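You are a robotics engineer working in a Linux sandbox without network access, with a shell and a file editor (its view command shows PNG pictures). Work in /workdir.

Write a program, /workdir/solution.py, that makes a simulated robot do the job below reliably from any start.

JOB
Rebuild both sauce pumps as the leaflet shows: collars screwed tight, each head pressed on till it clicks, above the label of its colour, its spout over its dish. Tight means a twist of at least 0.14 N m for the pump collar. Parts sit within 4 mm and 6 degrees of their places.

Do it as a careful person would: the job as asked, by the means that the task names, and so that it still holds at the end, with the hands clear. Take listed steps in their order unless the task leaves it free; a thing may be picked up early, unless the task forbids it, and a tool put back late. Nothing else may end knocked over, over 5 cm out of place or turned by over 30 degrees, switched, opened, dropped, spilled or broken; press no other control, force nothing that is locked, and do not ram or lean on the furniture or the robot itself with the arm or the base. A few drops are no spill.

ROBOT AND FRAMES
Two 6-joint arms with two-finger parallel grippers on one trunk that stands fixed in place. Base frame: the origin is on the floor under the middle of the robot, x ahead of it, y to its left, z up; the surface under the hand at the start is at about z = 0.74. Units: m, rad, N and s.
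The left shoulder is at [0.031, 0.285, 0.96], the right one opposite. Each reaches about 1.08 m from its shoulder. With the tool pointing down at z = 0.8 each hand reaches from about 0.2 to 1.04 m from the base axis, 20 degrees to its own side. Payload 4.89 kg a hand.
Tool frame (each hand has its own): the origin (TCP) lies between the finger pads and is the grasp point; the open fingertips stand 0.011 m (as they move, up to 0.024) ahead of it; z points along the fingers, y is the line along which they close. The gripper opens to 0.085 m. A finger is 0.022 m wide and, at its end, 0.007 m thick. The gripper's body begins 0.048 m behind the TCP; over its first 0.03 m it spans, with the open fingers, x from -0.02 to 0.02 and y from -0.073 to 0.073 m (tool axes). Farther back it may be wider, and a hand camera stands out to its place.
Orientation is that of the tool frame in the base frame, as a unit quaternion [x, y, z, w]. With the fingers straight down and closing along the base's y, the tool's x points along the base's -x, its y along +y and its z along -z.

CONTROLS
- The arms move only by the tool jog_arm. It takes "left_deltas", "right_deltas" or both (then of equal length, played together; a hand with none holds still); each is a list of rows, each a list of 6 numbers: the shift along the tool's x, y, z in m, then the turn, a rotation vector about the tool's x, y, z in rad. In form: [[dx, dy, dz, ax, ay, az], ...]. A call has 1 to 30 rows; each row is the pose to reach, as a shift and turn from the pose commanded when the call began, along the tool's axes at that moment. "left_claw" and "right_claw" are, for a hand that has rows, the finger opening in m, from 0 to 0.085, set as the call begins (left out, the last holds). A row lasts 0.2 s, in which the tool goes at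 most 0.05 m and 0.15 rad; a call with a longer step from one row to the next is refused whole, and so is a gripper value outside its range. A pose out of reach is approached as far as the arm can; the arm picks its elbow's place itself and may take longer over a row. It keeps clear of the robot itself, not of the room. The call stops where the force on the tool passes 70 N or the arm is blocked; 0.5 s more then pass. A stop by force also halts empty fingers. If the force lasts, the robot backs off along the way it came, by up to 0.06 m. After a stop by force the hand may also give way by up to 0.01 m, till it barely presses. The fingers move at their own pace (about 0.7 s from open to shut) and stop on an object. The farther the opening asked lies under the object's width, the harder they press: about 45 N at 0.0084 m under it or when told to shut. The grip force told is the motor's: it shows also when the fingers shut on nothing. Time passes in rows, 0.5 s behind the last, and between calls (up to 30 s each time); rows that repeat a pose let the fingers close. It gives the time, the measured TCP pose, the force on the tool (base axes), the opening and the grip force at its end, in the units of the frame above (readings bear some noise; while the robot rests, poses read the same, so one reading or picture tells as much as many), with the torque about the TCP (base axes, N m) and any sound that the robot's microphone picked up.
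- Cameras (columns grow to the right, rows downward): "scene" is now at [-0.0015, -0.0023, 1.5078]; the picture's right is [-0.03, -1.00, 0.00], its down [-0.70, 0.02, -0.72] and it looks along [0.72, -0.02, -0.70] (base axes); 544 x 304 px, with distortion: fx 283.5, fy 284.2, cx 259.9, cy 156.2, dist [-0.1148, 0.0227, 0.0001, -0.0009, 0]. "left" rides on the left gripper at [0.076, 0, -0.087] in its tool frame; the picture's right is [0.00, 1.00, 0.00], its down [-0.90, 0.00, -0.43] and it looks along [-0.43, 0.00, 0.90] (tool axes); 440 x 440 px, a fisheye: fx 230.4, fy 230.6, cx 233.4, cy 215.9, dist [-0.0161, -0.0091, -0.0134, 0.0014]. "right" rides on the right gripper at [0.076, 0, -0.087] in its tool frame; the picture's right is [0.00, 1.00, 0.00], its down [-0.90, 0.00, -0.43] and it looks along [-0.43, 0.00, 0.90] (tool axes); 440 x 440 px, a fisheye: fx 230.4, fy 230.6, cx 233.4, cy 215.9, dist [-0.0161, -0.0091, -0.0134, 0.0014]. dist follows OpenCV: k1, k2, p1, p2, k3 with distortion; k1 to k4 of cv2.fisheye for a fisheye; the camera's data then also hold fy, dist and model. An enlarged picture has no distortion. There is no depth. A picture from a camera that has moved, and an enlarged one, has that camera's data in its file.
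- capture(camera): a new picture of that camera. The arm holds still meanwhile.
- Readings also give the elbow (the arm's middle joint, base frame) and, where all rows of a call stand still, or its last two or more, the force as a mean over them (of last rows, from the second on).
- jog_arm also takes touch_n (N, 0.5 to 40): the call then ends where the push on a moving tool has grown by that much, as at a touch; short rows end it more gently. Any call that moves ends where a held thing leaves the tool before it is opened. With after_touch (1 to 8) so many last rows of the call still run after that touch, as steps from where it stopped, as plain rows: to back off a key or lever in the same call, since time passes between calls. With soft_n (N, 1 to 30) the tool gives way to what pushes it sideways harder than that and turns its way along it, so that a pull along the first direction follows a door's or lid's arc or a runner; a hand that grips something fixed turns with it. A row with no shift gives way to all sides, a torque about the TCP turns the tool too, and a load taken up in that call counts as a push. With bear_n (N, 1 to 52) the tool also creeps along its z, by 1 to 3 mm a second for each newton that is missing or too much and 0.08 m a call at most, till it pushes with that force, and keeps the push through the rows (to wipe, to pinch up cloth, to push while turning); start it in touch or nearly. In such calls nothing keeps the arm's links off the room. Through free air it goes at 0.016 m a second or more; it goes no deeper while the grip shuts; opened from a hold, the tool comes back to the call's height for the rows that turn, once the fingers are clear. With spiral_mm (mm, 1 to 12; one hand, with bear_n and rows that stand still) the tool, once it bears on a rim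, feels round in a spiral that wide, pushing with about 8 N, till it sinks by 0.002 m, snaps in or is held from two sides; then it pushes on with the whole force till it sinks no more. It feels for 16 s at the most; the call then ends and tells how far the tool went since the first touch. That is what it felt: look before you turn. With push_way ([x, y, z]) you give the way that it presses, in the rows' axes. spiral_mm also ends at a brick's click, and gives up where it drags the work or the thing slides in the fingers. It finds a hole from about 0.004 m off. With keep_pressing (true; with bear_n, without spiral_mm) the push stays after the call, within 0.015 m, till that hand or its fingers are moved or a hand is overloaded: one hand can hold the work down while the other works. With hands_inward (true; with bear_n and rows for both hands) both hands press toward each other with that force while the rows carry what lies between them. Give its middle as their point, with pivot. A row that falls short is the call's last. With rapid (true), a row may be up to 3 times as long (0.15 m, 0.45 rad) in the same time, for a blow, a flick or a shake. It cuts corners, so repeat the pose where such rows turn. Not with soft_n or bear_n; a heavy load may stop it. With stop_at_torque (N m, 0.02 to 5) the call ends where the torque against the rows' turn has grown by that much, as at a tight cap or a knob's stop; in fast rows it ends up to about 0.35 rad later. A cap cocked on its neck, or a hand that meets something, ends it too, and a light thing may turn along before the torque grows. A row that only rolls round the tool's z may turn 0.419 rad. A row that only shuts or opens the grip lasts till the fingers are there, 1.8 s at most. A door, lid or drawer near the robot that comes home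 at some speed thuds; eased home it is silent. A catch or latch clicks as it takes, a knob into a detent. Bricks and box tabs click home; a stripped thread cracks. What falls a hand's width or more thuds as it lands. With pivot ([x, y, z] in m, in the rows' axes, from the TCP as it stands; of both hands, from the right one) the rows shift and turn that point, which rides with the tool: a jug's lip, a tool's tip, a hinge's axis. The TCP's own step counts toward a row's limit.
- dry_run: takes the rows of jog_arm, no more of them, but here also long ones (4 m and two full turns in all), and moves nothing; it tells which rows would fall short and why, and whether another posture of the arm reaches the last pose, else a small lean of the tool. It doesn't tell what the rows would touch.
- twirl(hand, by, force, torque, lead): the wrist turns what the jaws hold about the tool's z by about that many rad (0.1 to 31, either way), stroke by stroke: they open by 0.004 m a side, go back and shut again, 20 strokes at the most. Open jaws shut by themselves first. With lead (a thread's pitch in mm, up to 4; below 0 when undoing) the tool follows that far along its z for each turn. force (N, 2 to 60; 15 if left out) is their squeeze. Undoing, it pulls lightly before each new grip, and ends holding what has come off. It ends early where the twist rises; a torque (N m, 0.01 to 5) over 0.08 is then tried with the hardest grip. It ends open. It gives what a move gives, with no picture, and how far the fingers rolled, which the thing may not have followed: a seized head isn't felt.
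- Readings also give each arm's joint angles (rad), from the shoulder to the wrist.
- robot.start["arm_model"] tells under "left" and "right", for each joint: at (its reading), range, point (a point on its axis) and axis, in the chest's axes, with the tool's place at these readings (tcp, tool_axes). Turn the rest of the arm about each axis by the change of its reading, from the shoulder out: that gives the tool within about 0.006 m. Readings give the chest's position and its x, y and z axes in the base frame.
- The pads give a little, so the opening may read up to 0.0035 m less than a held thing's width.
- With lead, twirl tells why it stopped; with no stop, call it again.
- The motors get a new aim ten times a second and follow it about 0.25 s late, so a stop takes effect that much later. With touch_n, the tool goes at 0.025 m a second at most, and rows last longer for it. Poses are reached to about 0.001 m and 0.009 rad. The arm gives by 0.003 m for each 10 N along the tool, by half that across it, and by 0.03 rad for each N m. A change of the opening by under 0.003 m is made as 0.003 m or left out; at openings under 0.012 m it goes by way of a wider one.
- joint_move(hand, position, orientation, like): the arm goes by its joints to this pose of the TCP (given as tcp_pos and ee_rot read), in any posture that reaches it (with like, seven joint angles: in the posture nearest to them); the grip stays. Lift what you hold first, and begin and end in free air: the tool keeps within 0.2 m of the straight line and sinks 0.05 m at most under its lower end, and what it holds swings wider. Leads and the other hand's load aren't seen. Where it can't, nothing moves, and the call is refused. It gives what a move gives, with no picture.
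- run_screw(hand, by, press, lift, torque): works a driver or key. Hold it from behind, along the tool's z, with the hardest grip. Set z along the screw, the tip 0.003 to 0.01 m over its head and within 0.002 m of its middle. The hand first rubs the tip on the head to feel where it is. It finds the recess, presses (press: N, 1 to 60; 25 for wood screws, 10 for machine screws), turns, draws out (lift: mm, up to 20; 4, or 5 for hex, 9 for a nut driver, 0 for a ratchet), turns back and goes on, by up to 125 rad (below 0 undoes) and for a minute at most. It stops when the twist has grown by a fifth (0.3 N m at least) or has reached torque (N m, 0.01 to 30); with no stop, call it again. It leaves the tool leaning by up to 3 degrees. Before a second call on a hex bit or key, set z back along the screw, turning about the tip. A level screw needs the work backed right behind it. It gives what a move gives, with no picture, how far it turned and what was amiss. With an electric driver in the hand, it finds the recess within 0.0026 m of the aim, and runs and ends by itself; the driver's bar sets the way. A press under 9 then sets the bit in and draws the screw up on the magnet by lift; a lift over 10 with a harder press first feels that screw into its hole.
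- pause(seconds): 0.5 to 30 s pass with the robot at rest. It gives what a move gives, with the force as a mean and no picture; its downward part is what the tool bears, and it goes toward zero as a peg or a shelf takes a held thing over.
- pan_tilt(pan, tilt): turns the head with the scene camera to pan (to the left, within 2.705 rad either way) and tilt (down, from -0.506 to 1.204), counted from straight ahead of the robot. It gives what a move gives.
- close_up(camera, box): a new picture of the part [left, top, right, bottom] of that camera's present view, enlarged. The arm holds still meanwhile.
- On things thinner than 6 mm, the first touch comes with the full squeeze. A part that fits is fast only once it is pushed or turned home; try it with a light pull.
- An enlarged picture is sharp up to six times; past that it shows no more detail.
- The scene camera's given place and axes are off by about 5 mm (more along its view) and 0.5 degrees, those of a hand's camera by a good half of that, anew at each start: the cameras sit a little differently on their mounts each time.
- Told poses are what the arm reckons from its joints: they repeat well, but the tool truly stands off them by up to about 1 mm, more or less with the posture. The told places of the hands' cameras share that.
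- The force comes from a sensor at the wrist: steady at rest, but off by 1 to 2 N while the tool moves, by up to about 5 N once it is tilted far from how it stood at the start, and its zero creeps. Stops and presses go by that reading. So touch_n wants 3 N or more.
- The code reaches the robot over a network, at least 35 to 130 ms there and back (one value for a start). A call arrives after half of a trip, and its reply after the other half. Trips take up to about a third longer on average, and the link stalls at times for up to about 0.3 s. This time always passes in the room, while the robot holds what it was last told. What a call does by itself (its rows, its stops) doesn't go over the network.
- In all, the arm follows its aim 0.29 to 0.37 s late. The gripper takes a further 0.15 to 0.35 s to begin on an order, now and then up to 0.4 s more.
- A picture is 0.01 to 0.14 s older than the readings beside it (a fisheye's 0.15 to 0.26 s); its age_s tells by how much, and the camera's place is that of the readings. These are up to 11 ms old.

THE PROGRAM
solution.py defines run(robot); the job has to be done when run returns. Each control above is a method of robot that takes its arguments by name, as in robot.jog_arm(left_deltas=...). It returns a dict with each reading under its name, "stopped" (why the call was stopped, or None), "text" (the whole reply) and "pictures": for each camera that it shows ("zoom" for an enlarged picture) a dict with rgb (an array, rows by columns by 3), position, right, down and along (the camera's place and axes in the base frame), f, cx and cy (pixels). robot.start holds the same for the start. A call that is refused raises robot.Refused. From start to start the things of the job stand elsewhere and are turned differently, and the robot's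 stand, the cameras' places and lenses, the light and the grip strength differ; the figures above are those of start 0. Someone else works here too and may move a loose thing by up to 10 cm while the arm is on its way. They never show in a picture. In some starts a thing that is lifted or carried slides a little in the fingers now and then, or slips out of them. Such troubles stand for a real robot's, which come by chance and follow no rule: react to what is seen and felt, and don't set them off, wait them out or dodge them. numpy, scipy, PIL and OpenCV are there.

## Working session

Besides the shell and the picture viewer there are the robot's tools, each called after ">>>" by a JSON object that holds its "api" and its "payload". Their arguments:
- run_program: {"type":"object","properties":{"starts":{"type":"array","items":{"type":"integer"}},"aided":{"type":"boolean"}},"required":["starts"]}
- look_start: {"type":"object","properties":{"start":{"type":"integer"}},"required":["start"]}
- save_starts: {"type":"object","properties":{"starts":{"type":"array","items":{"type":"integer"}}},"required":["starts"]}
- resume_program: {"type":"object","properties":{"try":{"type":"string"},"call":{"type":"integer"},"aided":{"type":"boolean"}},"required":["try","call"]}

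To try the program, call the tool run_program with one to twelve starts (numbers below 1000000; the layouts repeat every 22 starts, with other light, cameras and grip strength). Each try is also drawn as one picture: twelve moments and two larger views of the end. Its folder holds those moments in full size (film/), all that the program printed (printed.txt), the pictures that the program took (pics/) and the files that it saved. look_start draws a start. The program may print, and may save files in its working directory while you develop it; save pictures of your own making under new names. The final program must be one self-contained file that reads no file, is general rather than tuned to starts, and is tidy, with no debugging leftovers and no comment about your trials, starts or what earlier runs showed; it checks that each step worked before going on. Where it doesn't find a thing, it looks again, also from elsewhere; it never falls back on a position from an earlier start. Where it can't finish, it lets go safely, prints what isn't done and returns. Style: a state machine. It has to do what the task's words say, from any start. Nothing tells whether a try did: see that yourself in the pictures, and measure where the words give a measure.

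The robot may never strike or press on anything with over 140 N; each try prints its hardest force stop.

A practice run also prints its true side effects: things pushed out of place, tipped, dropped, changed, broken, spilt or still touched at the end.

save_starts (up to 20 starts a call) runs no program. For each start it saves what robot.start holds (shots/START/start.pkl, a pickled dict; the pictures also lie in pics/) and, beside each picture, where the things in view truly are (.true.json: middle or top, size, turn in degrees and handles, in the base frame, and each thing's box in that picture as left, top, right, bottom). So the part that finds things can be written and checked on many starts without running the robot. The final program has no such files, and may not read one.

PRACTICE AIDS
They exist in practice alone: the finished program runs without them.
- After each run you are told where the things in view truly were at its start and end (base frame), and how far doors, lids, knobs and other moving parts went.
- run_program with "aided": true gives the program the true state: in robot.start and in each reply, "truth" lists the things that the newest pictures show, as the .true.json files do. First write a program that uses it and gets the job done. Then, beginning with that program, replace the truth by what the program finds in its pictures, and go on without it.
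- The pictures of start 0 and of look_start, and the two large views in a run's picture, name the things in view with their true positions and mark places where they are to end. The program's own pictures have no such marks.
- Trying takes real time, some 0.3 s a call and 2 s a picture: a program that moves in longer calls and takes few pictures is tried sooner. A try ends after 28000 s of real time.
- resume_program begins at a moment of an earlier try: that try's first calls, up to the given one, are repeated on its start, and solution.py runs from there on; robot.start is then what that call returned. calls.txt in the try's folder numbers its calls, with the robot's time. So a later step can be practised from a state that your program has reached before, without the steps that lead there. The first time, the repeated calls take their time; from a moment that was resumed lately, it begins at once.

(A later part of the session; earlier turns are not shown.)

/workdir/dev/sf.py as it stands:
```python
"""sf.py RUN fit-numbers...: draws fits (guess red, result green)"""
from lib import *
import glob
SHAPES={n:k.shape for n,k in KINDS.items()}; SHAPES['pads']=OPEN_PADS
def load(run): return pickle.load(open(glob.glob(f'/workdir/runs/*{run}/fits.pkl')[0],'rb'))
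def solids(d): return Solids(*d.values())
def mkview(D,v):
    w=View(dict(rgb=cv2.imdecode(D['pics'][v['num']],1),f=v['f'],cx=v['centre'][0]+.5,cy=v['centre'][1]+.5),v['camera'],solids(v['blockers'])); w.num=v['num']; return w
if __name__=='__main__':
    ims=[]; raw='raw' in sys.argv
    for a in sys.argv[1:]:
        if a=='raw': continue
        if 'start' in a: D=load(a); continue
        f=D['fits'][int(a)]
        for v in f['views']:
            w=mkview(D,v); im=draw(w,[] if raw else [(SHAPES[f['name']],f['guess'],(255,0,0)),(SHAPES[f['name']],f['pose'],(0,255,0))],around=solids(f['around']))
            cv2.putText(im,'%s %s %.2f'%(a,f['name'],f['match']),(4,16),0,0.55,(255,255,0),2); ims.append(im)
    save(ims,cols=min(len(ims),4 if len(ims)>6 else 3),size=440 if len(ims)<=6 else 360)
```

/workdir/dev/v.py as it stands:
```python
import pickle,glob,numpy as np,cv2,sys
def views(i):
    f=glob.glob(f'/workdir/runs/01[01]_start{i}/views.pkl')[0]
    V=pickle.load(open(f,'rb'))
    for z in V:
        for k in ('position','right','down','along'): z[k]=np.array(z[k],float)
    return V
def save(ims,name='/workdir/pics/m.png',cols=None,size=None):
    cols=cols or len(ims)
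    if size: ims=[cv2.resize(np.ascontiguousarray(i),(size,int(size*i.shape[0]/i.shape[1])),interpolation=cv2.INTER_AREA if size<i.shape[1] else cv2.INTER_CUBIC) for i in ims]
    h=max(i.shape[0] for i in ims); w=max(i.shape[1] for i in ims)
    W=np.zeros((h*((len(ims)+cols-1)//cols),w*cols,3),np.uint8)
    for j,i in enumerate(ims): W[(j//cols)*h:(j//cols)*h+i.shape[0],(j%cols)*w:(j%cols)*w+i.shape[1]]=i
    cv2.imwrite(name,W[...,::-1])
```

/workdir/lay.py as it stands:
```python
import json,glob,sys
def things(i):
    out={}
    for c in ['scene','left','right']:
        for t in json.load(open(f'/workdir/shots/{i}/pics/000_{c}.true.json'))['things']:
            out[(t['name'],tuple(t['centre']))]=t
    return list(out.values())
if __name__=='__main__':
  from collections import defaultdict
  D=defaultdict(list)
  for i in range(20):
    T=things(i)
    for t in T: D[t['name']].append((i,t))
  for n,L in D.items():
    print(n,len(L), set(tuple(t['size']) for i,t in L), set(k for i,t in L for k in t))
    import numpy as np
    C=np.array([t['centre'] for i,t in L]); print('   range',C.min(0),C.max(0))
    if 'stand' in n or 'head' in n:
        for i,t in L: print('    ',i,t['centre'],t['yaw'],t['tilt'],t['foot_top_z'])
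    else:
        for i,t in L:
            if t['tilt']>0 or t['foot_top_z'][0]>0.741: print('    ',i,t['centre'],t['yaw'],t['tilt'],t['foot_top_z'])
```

>>> {"api": "run_program", "payload": {"starts": [76,77,78,79,80,81,82,83], "aided": true}}

```text
start 76: the program ran to its end; ended at 3885 s after 1617 calls; force stops 2, the hardest at 70 N; side effects: none; picture: runs/024_start76/film.png
truly, at the start (base frame, m): twin pump stand middle [0.898, -0.009, 0.792], turned 95.0 degrees; pump lid middle [0.884, 0.189, 0.753], turned -84.0 degrees; pump barrel middle [0.844, 0.499, 0.801], turned 51.0 degrees; valve ball middle [0.623, 0.29, 0.748], turned 156.0 degrees; pump spring middle [0.985, 0.334, 0.765], turned -74.0 degrees; pump piston middle [0.804, 0.248, 0.749], turned -39.0 degrees; drip dish middle [0.706, 0.179, 0.748], turned -73.0 degrees; pump lid middle [0.945, -0.212, 0.753], turned -94.0 degrees; pump barrel middle [0.673, -0.465, 0.801], turned -158.0 degrees; valve ball middle [0.775, -0.19, 0.748], turned -157.0 degrees; pump spring middle [0.784, -0.468, 0.765], turned -18.0 degrees; pump piston middle [0.936, -0.336, 0.785], turned 55.0 degrees; drip dish middle [0.674, -0.131, 0.748], turned 26.0 degrees; pump collar middle [0.667, -0.027, 0.748], turned 52.0 degrees; cream pump head middle [0.686, 0.405, 0.771], turned -167.0 degrees; pump collar middle [0.641, -0.256, 0.748], turned -176.0 degrees
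truly, at the end (base frame, m): twin pump stand middle [0.703, -0.12, 0.792], turned 91.0 degrees; pump lid middle [0.667, -0.178, 0.851], turned 91.0 degrees; pump barrel middle [0.593, 0.12, 0.757], turned -60.0 degrees; valve ball middle [0.552, 0.097, 0.753], turned 168.0 degrees; pump spring middle [0.582, 0.114, 0.755], turned 128.0 degrees; pump piston middle [0.668, 0.163, 0.761], turned -59.0 degrees; drip dish middle [0.768, -0.062, 0.76], turned -20.0 degrees; pump lid middle [0.666, -0.065, 0.851], turned -88.0 degrees; pump barrel middle [0.667, -0.178, 0.822], turned -179.0 degrees; valve ball middle [0.667, -0.179, 0.775], turned -155.0 degrees; pump spring middle [0.668, -0.177, 0.81], turned 25.0 degrees; pump piston middle [0.667, -0.177, 0.879], turned 71.0 degrees; drip dish middle [0.771, -0.174, 0.76], turned 28.0 degrees; pump collar middle [0.754, -0.015, 0.76], turned -48.0 degrees; cream pump head middle [0.686, 0.405, 0.771], turned -167.0 degrees; pump collar middle [0.642, 0.148, 0.761], turned -50.0 degrees
Not done: dish of the right pump, collar of the left pump, cream head of the left pump, red head of the right 
stand is not where it was.; drop barrel.; drop collar.; collar is not where it was.; there is no way to fit collar of lef; collar of right pump is not home.; collar is not where it was.; drop collar. x2; collar does not go down.; dish of right pump has been knocked ; there is no way to fit dish of right; ROOM:APPROACH; there is no way to fit dish of right; ROOM:APPROACH; there is no way to fit dish of right; ROOM:SURVEY x3; dish of right pump comes no nearer t; ROOM:SURVEY; dish of right pump comes no nearer t; ROOM:SURVEY; dish of right pump comes no nearer t; ROOM:SURVEY; dish of right pump comes no nearer t; ROOM:SURVEY; dish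 of right pump comes no nearer t; ROOM:SURVEY; dish of right pump comes no nearer t; ROOM:SURVEY; dish of right pump comes no nearer t; ROOM:SURVEY; dish of right pump comes no nearer t; ROOM:SURVEY
sim 3885 s, real 5194 s, 1617 calls, 719 pics

start 77: the program ran to its end; ended at 3364 s after 604 calls; force stops 0; side effects: none; picture: runs/024_start77/film.png
truly, at the start (base frame, m): twin pump stand middle [0.834, -0.1, 0.792], turned -90.0 degrees; pump lid middle [0.924, 0.098, 0.753], turned 82.0 degrees; pump barrel middle [1.032, 0.205, 0.801], turned -53.0 degrees; pump spring middle [0.944, 0.311, 0.765], turned -15.0 degrees; pump piston middle [0.723, 0.15, 0.784], turned 150.0 degrees; drip dish middle [0.654, 0.017, 0.748], turned 141.0 degrees; pump lid middle [0.822, -0.295, 0.753], turned -82.0 degrees; pump barrel middle [0.675, -0.376, 0.801], turned 88.0 degrees; valve ball middle [0.721, -0.29, 0.748], turned -60.0 degrees; pump spring middle [0.882, -0.544, 0.751], turned -172.0 degrees; pump piston middle [0.619, -0.384, 0.785], turned 164.0 degrees; drip dish middle [0.636, 0.115, 0.748], turned -4.0 degrees; pump collar middle [0.741, 0.356, 0.748], turned -72.0 degrees; cream pump head middle [0.746, 0.357, 0.766], turned 155.0 degrees; pump collar middle [0.664, -0.313, 0.748], turned -59.0 degrees; red pump head middle [0.604, -0.199, 0.763], turned -167.0 degrees
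truly, at the end (base frame, m): twin pump stand middle [0.807, -0.11, 0.792], turned -90.0 degrees; pump lid middle [0.845, -0.165, 0.851], turned 90.0 degrees; pump barrel middle [0.842, -0.052, 0.822], turned -3.0 degrees; pump spring middle [0.842, -0.052, 0.81], turned -66.0 degrees; pump piston middle [0.843, -0.052, 0.879], turned 141.0 degrees; drip dish middle [0.741, -0.166, 0.76], turned 110.0 degrees; pump lid middle [0.842, -0.053, 0.851], turned -90.0 degrees; pump barrel middle [0.846, -0.165, 0.822], turned 0.0 degrees; valve ball middle [0.845, -0.166, 0.775], turned -44.0 degrees; pump spring middle [0.846, -0.165, 0.81], turned 137.0 degrees; pump piston middle [0.846, -0.165, 0.879], turned 179.0 degrees; drip dish middle [0.741, -0.054, 0.76], turned -169.0 degrees; pump collar middle [0.842, -0.052, 0.891], turned -83.0 degrees; cream pump head middle [0.67, 0.085, 0.761], turned -88.0 degrees; pump collar middle [0.841, -0.163, 0.912], turned -2.0 degrees; red pump head middle [0.604, -0.199, 0.763], turned -167.0 degrees
Not done: collar of the left pump, collar of the right pump, cream head of the left pump, red head of the righ
barrel is not in fingers.; barrel of right pump sits askew.; drop collar.; there is no way to fit collar of lef; drop collar. x2; collar of left pump is not home. x11
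sim 3364 s, real 5740 s, 604 calls, 215 pics

start 78: the program ran to its end; ended at 986 s after 428 calls; force stops 0; side effects: none; picture: runs/024_start78/film.png
truly, at the start (base frame, m): twin pump stand middle [0.884, -0.075, 0.792], turned 4.0 degrees; pump lid middle [0.977, 0.13, 0.753], turned 13.0 degrees; pump barrel middle [0.69, 0.196, 0.801], turned -165.0 degrees; valve ball middle [0.747, 0.332, 0.748], turned -37.0 degrees; pump spring middle [0.875, 0.103, 0.765], turned 156.0 degrees; pump piston middle [0.932, 0.414, 0.784], turned -40.0 degrees; drip dish middle [0.703, -0.143, 0.748], turned -20.0 degrees; pump lid middle [0.917, -0.299, 0.753], turned -24.0 degrees; pump barrel middle [0.818, -0.44, 0.809], turned -74.0 degrees; valve ball middle [0.887, -0.458, 0.756], turned -36.0 degrees; pump spring middle [1.118, -0.394, 0.765], turned 22.0 degrees; pump piston middle [0.799, -0.605, 0.785], turned -13.0 degrees; drip dish middle [0.791, 0.112, 0.748], turned 131.0 degrees; pump collar middle [0.705, 0.093, 0.748], turned 9.0 degrees; cream pump head middle [0.743, 0.274, 0.765], turned 90.0 degrees; pump collar middle [0.728, -0.566, 0.748], turned 1.0 degrees
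truly, at the end (base frame, m): twin pump stand middle [0.782, -0.087, 0.792], turned 4.0 degrees; pump lid middle [0.836, -0.047, 0.851], turned 3.0 degrees; pump barrel middle [0.725, -0.053, 0.822], turned 92.0 degrees; pump spring middle [0.725, -0.054, 0.81], turned 168.0 degrees; pump piston middle [0.725, -0.053, 0.879], turned -71.0 degrees; drip dish middle [0.731, -0.157, 0.76], turned -106.0 degrees; pump lid middle [0.724, -0.054, 0.851], turned 3.0 degrees; pump barrel middle [0.835, -0.047, 0.822], turned 93.0 degrees; valve ball middle [0.836, -0.047, 0.775], turned 77.0 degrees; pump piston middle [0.835, -0.047, 0.879], turned 35.0 degrees; drip dish middle [0.843, -0.15, 0.76], turned -135.0 degrees; pump collar middle [0.835, -0.047, 0.879], turned 117.0 degrees; cream pump head middle [0.727, -0.095, 0.933], turned 3.0 degrees; pump collar middle [0.725, -0.053, 0.879], turned 166.0 degrees; red pump head middle [0.837, -0.089, 0.933], turned 3.0 degrees
Both pumps are rebuilt.
barrel is not in fingers.; drop barrel.; collar is not in fingers.
sim 986 s, real 981 s, 428 calls, 142 pics

start 79: the program ran to its end; ended at 3596 s after 545 calls; force stops 0; side effects: none; picture: runs/024_start79/film.png
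truly, at the start (base frame, m): twin pump stand middle [0.907, 0.087, 0.792], turned 95.0 degrees; pump lid middle [0.969, 0.368, 0.753], turned -165.0 degrees; pump barrel middle [0.743, 0.566, 0.801], turned 148.0 degrees; valve ball middle [0.629, 0.191, 0.748], turned -18.0 degrees; pump spring middle [0.759, 0.466, 0.773], turned 108.0 degrees; pump piston middle [0.662, 0.294, 0.784], turned 144.0 degrees; drip dish middle [0.803, -0.111, 0.748], turned 172.0 degrees; pump lid middle [0.749, -0.465, 0.753], turned -112.0 degrees; pump barrel middle [0.743, 0.006, 0.801], turned -149.0 degrees; valve ball middle [0.675, -0.216, 0.748], turned -2.0 degrees; pump spring middle [0.747, -0.216, 0.751], turned -8.0 degrees; pump piston middle [0.887, -0.128, 0.784], turned 151.0 degrees; drip dish middle [0.683, -0.158, 0.748], turned 93.0 degrees; pump collar middle [0.729, 0.203, 0.748], turned -173.0 degrees; cream pump head middle [0.881, 0.254, 0.763], turned -87.0 degrees; pump collar middle [0.671, 0.062, 0.748], turned 47.0 degrees
truly, at the end (base frame, m): twin pump stand middle [0.811, 0.118, 0.792], turned 95.0 degrees; pump lid middle [0.771, 0.17, 0.851], turned 95.0 degrees; pump barrel middle [0.778, 0.058, 0.822], turned 95.0 degrees; valve ball middle [0.777, 0.058, 0.775], turned 6.0 degrees; pump spring middle [0.777, 0.057, 0.81], turned -159.0 degrees; pump piston middle [0.778, 0.058, 0.879], turned 130.0 degrees; drip dish middle [0.882, 0.068, 0.76], turned -153.0 degrees; pump lid middle [0.779, 0.058, 0.851], turned -85.0 degrees; pump barrel middle [0.772, 0.17, 0.822], turned -175.0 degrees; valve ball middle [0.772, 0.17, 0.775], turned 25.0 degrees; pump spring middle [0.773, 0.17, 0.81], turned 37.0 degrees; pump piston middle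 [0.775, 0.17, 0.88], turned 144.0 degrees; drip dish middle [0.872, 0.179, 0.76], turned 98.0 degrees; pump collar middle [0.777, 0.169, 0.891], turned 105.0 degrees; cream pump head middle [0.732, -0.117, 0.761], turned 30.0 degrees; pump collar middle [0.671, 0.062, 0.748], turned 47.0 degrees
Not done: collar of the left pump, collar of the right pump, cream head of the left pump, red head of the righ
barrel is not in fingers.; barrel of right pump sits askew.; drop collar.; collar is not in fingers.; collar of left pump is not home.; collar of left pump sits askew.; collar of right pump is not home. x6; collar of right pump sits askew.; collar of right pump is not home. x4
sim 3596 s, real 5106 s, 545 calls, 171 pics

start 80: the program ran to its end; ended at 922 s after 405 calls; force stops 0; side effects: none; picture: runs/024_start80/film.png
truly, at the start (base frame, m): twin pump stand middle [0.9, -0.143, 0.792], turned 20.0 degrees; pump lid middle [0.826, 0.086, 0.753], turned -90.0 degrees; pump barrel middle [0.755, 0.299, 0.801], turned -164.0 degrees; valve ball middle [0.682, 0.066, 0.748], turned -39.0 degrees; pump spring middle [0.639, 0.121, 0.765], turned -11.0 degrees; pump piston middle [0.604, 0.214, 0.784], turned -179.0 degrees; drip dish middle [0.65, -0.075, 0.748], turned -138.0 degrees; pump lid middle [0.838, -0.366, 0.753], turned -76.0 degrees; pump barrel middle [1.04, -0.476, 0.801], turned -93.0 degrees; pump spring middle [0.717, -0.271, 0.765], turned -114.0 degrees; pump piston middle [1.031, -0.414, 0.785], turned -117.0 degrees; drip dish middle [0.694, -0.198, 0.748], turned -170.0 degrees; pump collar middle [0.687, 0.307, 0.748], turned 37.0 degrees; cream pump head middle [0.953, 0.308, 0.763], turned 125.0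 degrees; pump collar middle [0.64, -0.37, 0.748], turned 45.0 degrees; red pump head middle [0.629, -0.581, 0.763], turned 7.0 degrees
truly, at the end (base frame, m): twin pump stand middle [0.829, -0.165, 0.792], turned 20.0 degrees; pump lid middle [0.869, -0.111, 0.851], turned -160.0 degrees; pump barrel middle [0.765, -0.15, 0.822], turned 110.0 degrees; pump spring middle [0.764, -0.15, 0.81], turned -127.0 degrees; pump piston middle [0.765, -0.15, 0.879], turned -176.0 degrees; drip dish middle [0.903, -0.208, 0.76], turned 137.0 degrees; pump lid middle [0.763, -0.15, 0.851], turned -161.0 degrees; pump barrel middle [0.869, -0.11, 0.822], turned 20.0 degrees; pump spring middle [0.869, -0.109, 0.81], turned -73.0 degrees; drip dish middle [0.798, -0.246, 0.76], turned 74.0 degrees; pump collar middle [0.869, -0.11, 0.879], turned -155.0 degrees; cream pump head middle [0.783, -0.188, 0.933], turned 26.0 degrees; pump collar middle [0.765, -0.15, 0.879], turned -162.0 degrees; red pump head middle [0.884, -0.151, 0.933], turned 20.0 degrees
Both pumps are rebuilt.
collar is not in fingers.; red head sits askew in fingers.; red head does not go down.
sim 922 s, real 1014 s, 405 calls, 127 pics

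start 81: the program ran to its end; ended at 1199 s after 517 calls; force stops 0; side effects: none; picture: runs/024_start81/film.png
truly, at the start (base frame, m): twin pump stand middle [0.867, 0.005, 0.792], turned -9.0 degrees; pump lid middle [0.895, 0.529, 0.753], turned -40.0 degrees; pump barrel middle [0.964, 0.196, 0.801], turned -58.0 degrees; pump spring middle [0.972, 0.25, 0.765], turned 159.0 degrees; pump piston middle [0.845, 0.162, 0.784], turned 16.0 degrees; drip dish middle [0.638, 0.125, 0.748], turned 45.0 degrees; pump lid middle [0.802, -0.211, 0.753], turned -96.0 degrees; pump barrel middle [0.804, -0.35, 0.809], turned -56.0 degrees; valve ball middle [0.622, -0.262, 0.748], turned 24.0 degrees; pump spring middle [0.648, -0.399, 0.751], turned 89.0 degrees; pump piston middle [1.06, -0.231, 0.784], turned -81.0 degrees; drip dish middle [0.684, -0.235, 0.748], turned 17.0 degrees; pump collar middle [0.751, 0.476, 0.748], turned 92.0 degrees; cream pump head middle [0.777, 0.303, 0.771], turned 34.0 degrees; pump collar middle [0.627, 0.021, 0.748], turned -112.0 degrees; red pump head middle [0.674, -0.119, 0.763], turned 175.0 degrees
truly, at the end (base frame, m): twin pump stand middle [0.786, 0.035, 0.792], turned -9.0 degrees; pump lid middle [0.736, 0.081, 0.851], turned 170.0 degrees; pump barrel middle [0.846, 0.063, 0.822], turned 172.0 degrees; pump spring middle [0.845, 0.064, 0.81], turned -159.0 degrees; pump piston middle [0.737, 0.081, 0.879], turned 111.0 degrees; drip dish middle [0.831, -0.039, 0.76], turned 156.0 degrees; pump lid middle [0.847, 0.063, 0.851], turned -10.0 degrees; pump barrel middle [0.737, 0.081, 0.822], turned -11.0 degrees; valve ball middle [0.737, 0.081, 0.775], turned 59.0 degrees;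 pump spring middle [0.736, 0.082, 0.81], turned 19.0 degrees; pump piston middle [0.846, 0.064, 0.879], turned -60.0 degrees; drip dish middle [0.721, -0.021, 0.76], turned -81.0 degrees; pump collar middle [0.737, 0.081, 0.879], turned -144.0 degrees; cream pump head middle [0.732, 0.039, 0.932], turned -7.0 degrees; pump collar middle [0.846, 0.063, 0.879], turned 77.0 degrees; red pump head middle [0.839, 0.022, 0.933], turned -9.0 degrees
Both pumps are rebuilt.
drop barrel.; barrel is not in fingers.; barrel of right pump sits askew.; cream head is not where it was.
sim 1199 s, real 1215 s, 517 calls, 177 pics

start 82: the program ran to its end; ended at 1263 s after 556 calls; force stops 0; side effects: none; picture: runs/024_start82/film.png
truly, at the start (base frame, m): twin pump stand middle [0.916, -0.083, 0.792], turned 171.0 degrees; pump lid middle [0.902, 0.115, 0.753], turned -92.0 degrees; pump barrel middle [0.676, 0.171, 0.801], turned -35.0 degrees; valve ball middle [0.687, 0.295, 0.748], turned 87.0 degrees; pump spring middle [0.77, 0.233, 0.773], turned 8.0 degrees; pump piston middle [0.827, 0.258, 0.792], turned 157.0 degrees; drip dish middle [0.732, -0.1, 0.748], turned 71.0 degrees; pump lid middle [0.934, -0.305, 0.753], turned 41.0 degrees; pump barrel middle [0.721, -0.426, 0.801], turned 145.0 degrees; valve ball middle [0.805, -0.232, 0.748], turned -87.0 degrees; pump spring middle [0.852, -0.592, 0.765], turned 177.0 degrees; pump piston middle [0.743, -0.584, 0.784], turned -35.0 degrees; drip dish middle [0.783, 0.1, 0.748], turned 35.0 degrees; pump collar middle [1.087, 0.212, 0.748], turned 104.0 degrees; cream pump head middle [0.722, 0.364, 0.763], turned -93.0 degrees; pump collar middle [0.688, -0.294, 0.748], turned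 -149.0 degrees
truly, at the end (base frame, m): twin pump stand middle [0.79, -0.081, 0.792], turned 172.0 degrees; pump lid middle [0.729, -0.109, 0.851], turned 171.0 degrees; pump barrel middle [0.84, -0.126, 0.822], turned -10.0 degrees; valve ball middle [0.728, -0.108, 0.775], turned -169.0 degrees; pump spring middle [0.84, -0.127, 0.81], turned -22.0 degrees; pump piston middle [0.729, -0.11, 0.879], turned 132.0 degrees; drip dish middle [0.854, -0.023, 0.76], turned 47.0 degrees; pump lid middle [0.84, -0.126, 0.851], turned 171.0 degrees; pump barrel middle [0.729, -0.109, 0.822], turned -9.0 degrees; valve ball middle [0.84, -0.126, 0.775], turned -179.0 degrees; pump spring middle [0.729, -0.11, 0.81], turned -93.0 degrees; pump piston middle [0.84, -0.126, 0.879], turned -44.0 degrees; drip dish middle [0.744, -0.009, 0.76], turned 116.0 degrees; pump collar middle [0.84, -0.126, 0.879], turned -56.0 degrees; cream pump head middle [0.845, -0.084, 0.932], turned 172.0 degrees; pump collar middle [0.729, -0.109, 0.879], turned -53.0 degrees
Both pumps are rebuilt.
SLIP lid; barrel is not in fingers.; drop cream head.; cream head is not in fingers.; cream head of left pump sits askew.
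sim 1263 s, real 1262 s, 556 calls, 195 pics

start 83: the program ran to its end; ended at 960 s after 427 calls; force stops 0; side effects: none; picture: runs/024_start83/film.png
truly, at the start (base frame, m): twin pump stand middle [0.852, -0.044, 0.792], turned -93.0 degrees; pump lid middle [0.998, 0.359, 0.753], turned 162.0 degrees; pump barrel middle [0.817, 0.19, 0.801], turned -62.0 degrees; valve ball middle [0.798, 0.4, 0.748], turned -135.0 degrees; pump spring middle [0.829, 0.246, 0.773], turned -65.0 degrees; pump piston middle [0.901, 0.173, 0.784], turned 163.0 degrees; drip dish middle [0.677, -0.021, 0.748], turned -128.0 degrees; pump lid middle [0.832, -0.259, 0.753], turned -90.0 degrees; pump barrel middle [0.961, -0.34, 0.801], turned -113.0 degrees; valve ball middle [0.654, -0.434, 0.748], turned -39.0 degrees; pump spring middle [0.819, -0.347, 0.773], turned -23.0 degrees; pump piston middle [0.68, -0.13, 0.785], turned -30.0 degrees; drip dish middle [0.664, 0.089, 0.748], turned -164.0 degrees; pump collar middle [0.691, 0.209, 0.748], turned -149.0 degrees; cream pump head middle [0.703, 0.35, 0.765], turned 23.0 degrees; pump collar middle [0.943, -0.257, 0.748], turned 135.0 degrees
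truly, at the end (base frame, m): twin pump stand middle [0.804, 0.026, 0.792], turned -94.0 degrees; pump lid middle [0.845, 0.079, 0.851], turned 84.0 degrees; pump barrel middle [0.844, 0.08, 0.822], turned -6.0 degrees; pump spring middle [0.844, 0.08, 0.81], turned -46.0 degrees; pump piston middle [0.836, -0.033, 0.879], turned -148.0 degrees; drip dish middle [0.733, -0.025, 0.76], turned -27.0 degrees; pump lid middle [0.836, -0.032, 0.851], turned -96.0 degrees; pump barrel middle [0.836, -0.033, 0.822], turned -95.0 degrees; valve ball middle [0.836, -0.034, 0.775], turned 13.0 degrees; pump spring middle [0.835, -0.032, 0.81], turned -25.0 degrees; pump piston middle [0.844, 0.08, 0.879], turned -4.0 degrees; drip dish middle [0.743, 0.087, 0.76], turned -18.0 degrees; pump collar middle [0.844, 0.08, 0.879], turned 8.0 degrees; cream pump head middle [0.802, 0.083, 0.934], turned -95.0 degrees; pump collar middle [0.836, -0.033, 0.879], turned -4.0 degrees; red pump head middle [0.794, -0.029, 0.933], turned -95.0 degrees
Both pumps are rebuilt.
barrel is not in fingers.; barrel of left pump sits askew.; drop barrel.
sim 960 s, real 991 s, 427 calls, 142 pics
```

```bash
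cd /workdir && n=$(grep -n "^APPROACH.*cream head" runs/024_start80/log.txt | head -1 | cut -d: -f1); sed -n "$n,\$p" runs/024_start80/log.txt | cut -c1-175 | head -120
```

```text
APPROACH 877s (real 960) cream head left pitch -10 at [919 282 741] -> cream head of the left pump [764 -149 918] cost 0.54
      #386 881s jog_a r n17  [449.8 -620.0 1119.3] F [0.7 0.3 -0.4] T [-0.03 0.09 0.01] w52.5/0  
      #387 885s jog_a l n17  [914.0 274.1 843.5] F [-0.1 1.3 0.8] T [-0.21 0.00 0.01] w41.6/0  
      #388 887s jog_a l n1 {'left_claw': 0.052000000000000005} [914.0 274.2 843.6] F [0.0 1.4 0.6] T [-0.23 0.01 0.01] w52.8/0  
    fit253 cream head [389] m0.44 n106 d [-0.2 0.7 0.1] [0.5 -0.3 -0.0] at [918.3 283.2 1.0] err[2.3 -4.3 0.5] yaw 118.8/125.0 tilt 0.8/0
GRIP 887s (real 965) 
      #390 890s jog_a l n8 {'touch_n': 6.0} [917.2 281.6 794.3] F [0.0 0.9 1.4] T [-0.15 0.03 0.02] w52.8/0  
      #391 892s jog_a l n1 {'left_claw': 0.03} [917.1 281.5 794.4] F [-0.3 0.9 1.1] T [-0.16 0.00 0.02] w39.2/32  
      #392 893s jog_a l n3  [917.1 281.4 829.1] F [-0.4 0.9 -0.5] T [-0.15 -0.03 0.00] w39.2/32  
CARRY 893s (real 968) 
      #393 903s jog_a l n29  [762.3 -147.7 1027.9] F [-0.1 0.0 -0.7] T [0.00 0.04 -0.03] w39.2/32  
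    fit254 piston [394] m0.66 n48 d [-1.8 0.9 0.1] [-0.1 -0.2 0.0] at [764.3 -149.9 95.1] err[0.1 -0.8 0.6] yaw 4.0/-177.0 tilt 0.2/0
AIM 903s (real 980) 
      #395 905s jog_a l n3  [762.3 -147.7 989.7] F [-0.5 0.8 0.4] T [-0.07 -0.01 -0.02] w39.2/32  
    fit255 cream head [396] m0.48 n55 d [0.3 0.0 0.0] [0.0 -0.1 1.0] at [764.0 -148.9 196.4] err[-6.0 -1.9 0.4] yaw 18.2/25.0 tilt 0.4/1
    fit256 cream head [396] m0.51 n55 d [0.2 0.0 0.1] [0.0 -0.7 1.1] at [764.4 -149.2 196.3] err[-6.0 -2.1 0.6] yaw 18.0/25.0 tilt 0.8/1
    fit257 cream head [396] m0.52 n55 d [0.2 0.0 0.2] [0.0 -0.7 1.2] at [764.4 -149.2 196.3] err[-6.0 -2.1 0.6] yaw 17.9/25.0 tilt 0.8/1
    fit258 piston [394, 396] m0.65 n59 d [-0.0 0.0 0.1] [-0.1 -0.2 0.0] at [764.3 -149.9 95.1] err[0.2 -0.8 0.6] yaw 4.0/-177.0 tilt 0.3/0
INSERT 905s (real 983) 
      #397 907s jog_a l n6 {'touch_n': 6.0} [762.9 -148.6 971.6] F [-0.6 0.8 1.1] T [-0.09 -0.03 -0.01] w39.2/33 stopped in row 6 (left hand): the force on the tool changed  
PRESS 907s (real 989) 
      #398 909s jog_a l n6  [762.7 -148.8 969.6] F [-3.2 1.4 13.9] T [0.06 0.14 0.02] w39.2/32  
      #399 911s jog_a l n6  [763.0 -149.6 964.1] F [-2.9 1.7 20.8] T [-0.01 0.16 -0.02] w39.2/32  ['heard: snap']
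      #400 912s jog_a l n2  [763.0 -149.6 964.1] F [-2.7 1.8 20.6] T [-0.05 0.18 -0.02] w39.2/33  
      #401 914s jog_a l n6  [763.1 -149.6 964.2] F [-0.6 0.5 5.8] T [-0.09 -0.04 -0.02] w39.2/32  
RELEASE 914s (real 1008) 
      #402 916s jog_a l n1 {'left_claw': 0.052000000000000005} [763.0 -149.6 964.3] F [-0.3 0.9 0.8] T [-0.10 0.00 -0.03] w52.0/0  
      #403 917s jog_a l n4  [757.1 -144.0 1010.2] F [-0.7 0.4 -0.4] T [-0.06 -0.06 -0.01] w52.0/0  
INSPECT 917s (real 1012) 
    fit259 cream head [404] m0.45 n104 d [-0.8 1.3 -0.4] [0.2 1.2 1.3] at [763.8 -150.0 170.9] err[-4.2 -1.5 0.6] yaw 20.6/26.0 tilt 0.7/0
CHOOSE 917s (real 1012) 
FINISH 917s (real 1012) 
      #405 922s jog_a l n21  [449.9 620.3 1121.0] F [-0.1 0.0 0.6] T [0.02 -0.01 -0.01] w52.0/0  
```

```bash
cd /workdir && for s in 77 79 76; do echo "== $s"; grep -n "DROP\|SETBACK\|^APPROACH\|found:" runs/024_start$s/log.txt | awk '/collar/{f=1} f' | cut -c1-250 | head -28; done
```

```text
== 77
659:APPROACH 570s (real 505) collar right pitch 0 at [663 -312 741] -> collar of the right pump [843 -166 878] cost 0.14
670:  DROP collar [843 -136 206] stand-rel [26 36 206]
673:  ?? SETBACK drop collar.
678:  found: collar [729 364 762] 0.34 FALSE | true: pump spring [846 -165 810] tilt 180; pump collar [841 -163 912] tilt 65 MISSED
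680:APPROACH 635s (real 574) cream head left pitch 0 at [729 320 749] -> None [710 85 740] cost 0.07
704:  ?? SETBACK there is no way to fit the collar of the left pump.
707:  found: collar [738 -163 783] 0.33 FALSE | true: pump spring [846 -165 810] tilt 180; pump collar [841 -163 912] tilt 65 MISSED
709:APPROACH 718s (real 649) collar left pitch -10 at [741 355 740] -> collar of the left pump [842 -53 879] cost 1.02
726:  DROP collar [826 -17 209] stand-rel [-92 20 208]
729:  ?? SETBACK drop collar.
734:  found: collar [738 -161 783] 0.36 FALSE | true: pump spring [846 -165 810] tilt 180; pump collar [841 -163 912] tilt 65 MISSED
736:APPROACH 809s (real 720) collar left pitch -20 at [809 292 750] -> collar of the left pump [842 -53 879] cost 0.68
753:  DROP collar [842 -83 208] stand-rel [-26 36 207]
756:  ?? SETBACK drop collar.
761:  found: collar [737 -160 783] 0.35 FALSE | true: pump spring [846 -165 810] tilt 180; pump collar [832 165 748] tilt 180; pump collar [841 -163 912] tilt 65 MISSED
763:APPROACH 890s (real 798) collar left pitch -10 at [832 165 740] -> collar of the left pump [842 -53 879] cost 1.07
800:APPROACH 961s (real 878) collar right pitch 0 at [843 -53 884] -> collar of the left pump [843 -53 884] cost 0.34
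813:  ?? SETBACK the collar of the left pump is not home.
815:APPROACH 1180s (real 1260) collar right pitch 0 at [842 -54 868] -> collar of the left pump [842 -54 868] cost 0.96
828:  ?? SETBACK the collar of the left pump is not home.
830:APPROACH 1394s (real 1626) collar right pitch 0 at [843 -53 867] -> collar of the left pump [843 -53 867] cost 1.13
844:  ?? SETBACK the collar of the left pump is not home.
846:APPROACH 1616s (real 2021) collar right pitch 0 at [842 -52 868] -> collar of the left pump [842 -52 868] cost 1.26
859:  ?? SETBACK the collar of the left pump is not home.
861:APPROACH 1828s (real 2400) collar right pitch 0 at [842 -52 868] -> collar of the left pump [842 -52 868] cost 1.28
874:  ?? SETBACK the collar of the left pump is not home.
876:APPROACH 2040s (real 2809) collar right pitch 0 at [842 -52 867] -> collar of the left pump [842 -52 867] cost 1.29
893:  ?? SETBACK the collar of the left pump is not home.
== 79
64:APPROACH 79s (real 97) collar left pitch -10 at [729 203 740] -> None [650 -5 740] cost 1.03
85:APPROACH 101s (real 112) stand left pitch 0 at [908 87 740] -> None [808 117 740] cost 0.28
98:  found: red head [963 -342 763] 0.61 FALSE; spring [747 -217 751] 0.53 lying | true: pump spring [747 -216 751] tilt 90
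105:APPROACH 160s (real 173) dish left pitch 0 at [683 -158 739] -> dish of the right pump [872 179 751] cost 0.18
131:APPROACH 202s (real 207) dish left pitch -10 at [803 -111 739] -> dish of the left pump [881 67 752] cost 1.38
157:APPROACH 239s (real 232) lid right pitch 0 at [750 -465 740] -> lid of the left pump [780 59 838] cost 0.19
183:APPROACH 270s (real 254) lid left pitch 0 at [968 368 739] -> lid of the right pump [770 171 838] cost 0.42
209:APPROACH 299s (real 276) barrel left pitch 0 at [742 566 740] -> barrel of the left pump [780 59 761] cost 0.05
244:APPROACH 332s (real 302) barrel left pitch 0 at [635 -66 739] -> barrel of the right pump [770 170 761] cost 0.06
270:  DROP in insert barrel 0.57
274:  ?? SETBACK the barrel is not in the fingers.
372:  ?? SETBACK the barrel of the right pump sits askew.
374:APPROACH 364s (real 333) barrel left pitch 0 at [770 170 776] -> barrel of the right pump [770 170 761] cost 0.52
425:APPROACH 400s (real 366) ball left pitch 0 at [631 188 740] -> ball of the left pump [780 59 767] cost 0.62
450:APPROACH 431s (real 399) ball left pitch 0 at [675 -217 739] -> ball of the right pump [770 170 767] cost 0.73
475:APPROACH 462s (real 424) spring left pitch 0 at [759 465 748] -> spring of the left pump [780 59 785] cost 0.37
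536:APPROACH 491s (real 460) spring right pitch -50 at [744 -242 751] -> None [815 -80 740] cost 2.34
604:APPROACH 521s (real 487) spring left pitch -10 at [815 -79 740] -> spring of the right pump [770 170 785] cost 0.52
665:APPROACH 563s (real 523) piston left pitch 0 at [662 294 739] -> piston of the left pump [780 59 835] cost 0.00
690:APPROACH 591s (real 549) piston right pitch -20 at [887 -128 739] -> piston of the right pump [770 170 835] cost 0.57
716:APPROACH 624s (real 581) collar left pitch 0 at [650 -5 740] -> collar of the left pump [780 59 878] cost 0.16
727:  DROP collar [649 -4 109] stand-rel [-108 172 109]
730:  ?? SETBACK drop collar.
735:  found: red head [964 -342 763] 0.59 FALSE | true: valve ball [770 172 775] tilt 101; pump collar [612 -52 748] tilt 180
737:APPROACH 703s (real 654) collar left pitch 0 at [612 -52 740] -> collar of the left pump [780 59 877] cost 0.14
762:  DROP in insert collar 0.20
766:  ?? SETBACK the collar is not in the fingers.
793:APPROACH 754s (real 690) collar left pitch 0 at [780 60 883] -> collar of the left pump [780 60 883] cost 0.26
== 76
32:APPROACH 50s (real 77) collar left pitch 0 at [667 -26 741] -> None [620 -65 740] cost 0.01
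55:APPROACH 75s (real 92) stand right pitch 0 at [899 -8 740] -> None [799 -8 740] cost 0.22
67:  ?? SETBACK the stand is not where it was.
72:  found: red head [655 -359 763] 0.50 FALSE; piston [805 249 750] 0.59 lying | true: pump piston [804 248 749] tilt 94
74:APPROACH 114s (real 147) stand left pitch 0 at [838 -4 741] -> None [798 -4 741] cost 0.19
88:  found: red head [657 -356 763] 0.52 FALSE; piston [805 248 749] 0.54 lying | true: pump piston [804 248 749] tilt 94
95:APPROACH 189s (real 200) dish left pitch 0 at [706 179 739] -> dish of the right pump [863 58 752] cost 0.36
121:APPROACH 222s (real 221) dish right pitch 0 at [712 -215 740] -> dish of the left pump [868 -53 751] cost 0.33
147:APPROACH 255s (real 242) lid left pitch 0 at [884 189 740] -> lid of the left pump [767 -58 837] cost 0.10
174:APPROACH 292s (real 270) lid right pitch 0 at [947 -211 740] -> lid of the right pump [760 53 838] cost 0.43
200:APPROACH 325s (real 294) barrel left pitch 0 at [843 498 740] -> barrel of the right pump [760 54 761] cost 0.04
236:APPROACH 359s (real 318) barrel right pitch 0 at [674 -464 740] -> barrel of the left pump [767 -58 761] cost 0.03
250:  DROP barrel [771 -338 50] stand-rel [-335 48 50]
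253:  ?? SETBACK drop barrel.
258:  found: red head [656 -359 763] 0.50 FALSE; barrel [658 -506 757] 0.58 lying; piston [805 248 750] 0.58 lying | true: pump piston [804 248 749] tilt 94; pump barrel [656 -506 757] tilt 88
260:APPROACH 432s (real 405) barrel right pitch -30 at [681 -449 756] -> barrel of the left pump [767 -58 761] cost 1.16
298:APPROACH 493s (real 445) ball left pitch 0 at [625 287 741] -> ball of the right pump [761 53 767] cost 0.66
324:APPROACH 527s (real 472) ball right pitch 0 at [775 -188 739] -> ball of the left pump [767 -58 767] cost 0.78
350:APPROACH 562s (real 498) spring right pitch 0 at [786 -467 740] -> spring of the left pump [767 -58 785] cost 0.31
411:APPROACH 593s (real 523) spring left pitch -10 at [986 333 740] -> spring of the right pump [761 53 785] cost 0.57
474:APPROACH 630s (real 553) piston right pitch 0 at [937 -335 740] -> piston of the left pump [767 -58 835] cost 0.15
500:APPROACH 662s (real 581) piston left pitch -40 at [844 270 753] -> None [710 190 740] cost 2.67
523:APPROACH 694s (real 605) piston left pitch 0 at [711 190 740] -> piston of the right pump [761 53 835] cost 0.01
547:APPROACH 718s (real 631) collar left pitch 0 at [621 -66 740] -> collar of the right pump [760 53 878] cost 0.18
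558:  DROP collar [761 24 206] stand-rel [26 37 205]
561:  ?? SETBACK drop collar.
566:  found: red head [655 -359 763] 0.50 FALSE | true: pump collar [779 -15 857] tilt 180
568:APPROACH 795s (real 701) collar left pitch 0 at [780 -16 850] -> collar of the right pump [761 53 879] cost 0.21
```

```bash
cd /workdir/dev && python3 sf.py 024_start80 253 255 259 && cp ../pics/m.png ../pics/m1.png && python3 sf.py 024_start80 253 255 259 raw && python3 -c "
import cv2,numpy as np
cv2.imwrite('/workdir/pics/m.png',np.vstack([cv2.imread('/workdir/pics/m1.png'),cv2.imread('/workdir/pics/m.png')]))"; cat lib.py | head -40
```

```text
import glob,sys,time,pickle
sys.path.insert(0,'/workdir/dev'); sys.path.insert(0,'/workdir')
from v import *
for _f in sorted(glob.glob('/workdir/src/*.py')): exec(compile(open(_f).read().replace('self.edges = np.concatenate(edges)','self.edges = np.concatenate(edges); self.groups = np.repeat(np.arange(len(edges)),[len(e) for e in edges])'),_f,'exec'))
np.set_printoptions(precision=2,suppress=True,linewidth=170)
def told(z):
    R=np.column_stack([z['right'],z['down'],z['along']]); U,_,Vt=np.linalg.svd(R); T=np.eye(4); T[:3,:3]=U@Vt; T[:3,3]=z['position']; return T
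def draw(view,items,scale=1,around=None):
    im=np.clip(np.exp(view.image)-12,0,255).astype(np.uint8)
    im=cv2.resize(im,None,fx=scale,fy=scale,interpolation=cv2.INTER_CUBIC)
    for shape,at,col in items:
        p,t,n=view.outline(shape,at,around or NOTHING)
        for u in view.project(p): cv2.circle(im,tuple(int(round(x*16)) for x in (u+0.5)*scale-0.5),int(16*0.9),col,-1,cv2.LINE_AA,4)
    return im
_CAL=pickle.load(open('/workdir/dev/calibf.pkl','rb'))
def E_of(i,h): p=_CAL[i,h]; return pose(p[:3]*MM,p[3:6]*1e-3)
def mount_of(V,h):
    M=np.array([inverse(z['tool'])@told(z) for z in V if z['hand']==h]); T=np.eye(4); T[:3,3]=M[:,:3,3].mean(0); T[:3,:3]=Rotation.from_matrix(M[:,:3,:3]).mean().as_matrix(); return T
def cview(i,z): return View(z,told(z)@E_of(i,z['hand']))
def ortho(view,at,xr,yr,res,grid=5,gain=1):
    xs=np.arange(xr[0],xr[1],res); ys=np.arange(yr[1],yr[0],-res); X,Y=np.meshgrid(xs,ys)
    P=place(at,np.stack([X,Y,0*X],-1)*MM)
    im=np.clip((np.exp(view.sample(view.image,P))-12)*gain,0,255).astype(np.uint8); ov=im.copy()
    for k in range(int(np.ceil(xr[0]/grid)),int(xr[1]/grid)+1): c=int(round((k*grid-xr[0])/res)); cv2.line(ov,(c,0),(c,len(ys)),(255,255,0),1)
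    for k in range(int(np.ceil(yr[0]/grid)),int(yr[1]/grid)+1): c=int(round((yr[1]-k*grid)/res)); cv2.line(ov,(0,c),(len(xs),c),(255,255,0),1)
    im=cv2.addWeighted(im,0.8,ov,0.2,0)
    for k in range(int(np.ceil(xr[0]/grid)),int(xr[1]/grid)+1):
        if k%2==0: cv2.putText(im,str(k*grid),(int((k*grid-xr[0])/res)-8,10),0,0.35,(255,0,0),1)
    for k in range(int(np.ceil(yr[0]/grid)),int(yr[1]/grid)+1):
        if k%2==0: cv2.putText(im,str(k*grid),(0,int((yr[1]-k*grid)/res)+3),0,0.35,(255,0,0),1)
    return im
import lay
def truth_of(i,V=None):
    out={}
    for t in lay.things(i)+[t for z in (V or views(i)) for t in z['truth']]:
        k=next((k for k in out if k[0]==t['name'] and length(np.subtract(k[1],t['centre']))<0.01),(t['name'],tuple(t['centre']))); out[k]=t
    return list(out.values())

SH={'drip dish':(DISH,(0,0,8.5)),'pump lid':(LID,(0,0,13)),'pump barrel':(BARREL,(0,0,61)),'valve ball':(BALL,(0,0,8)),'pump spring':(SPRING,(0,0,25)),'pump piston':(PISTON,(0,0,44.5)),'pump collar':(COLLAR,(0,0,8.5)),'red pump head':(RED_HEAD,(0,-42,23)),'cream pump head':(CREAM_HEAD,(0,-42,23)),'twin pump stand':(STAND,(0,0,52.5))}
def true_pose(t):
```

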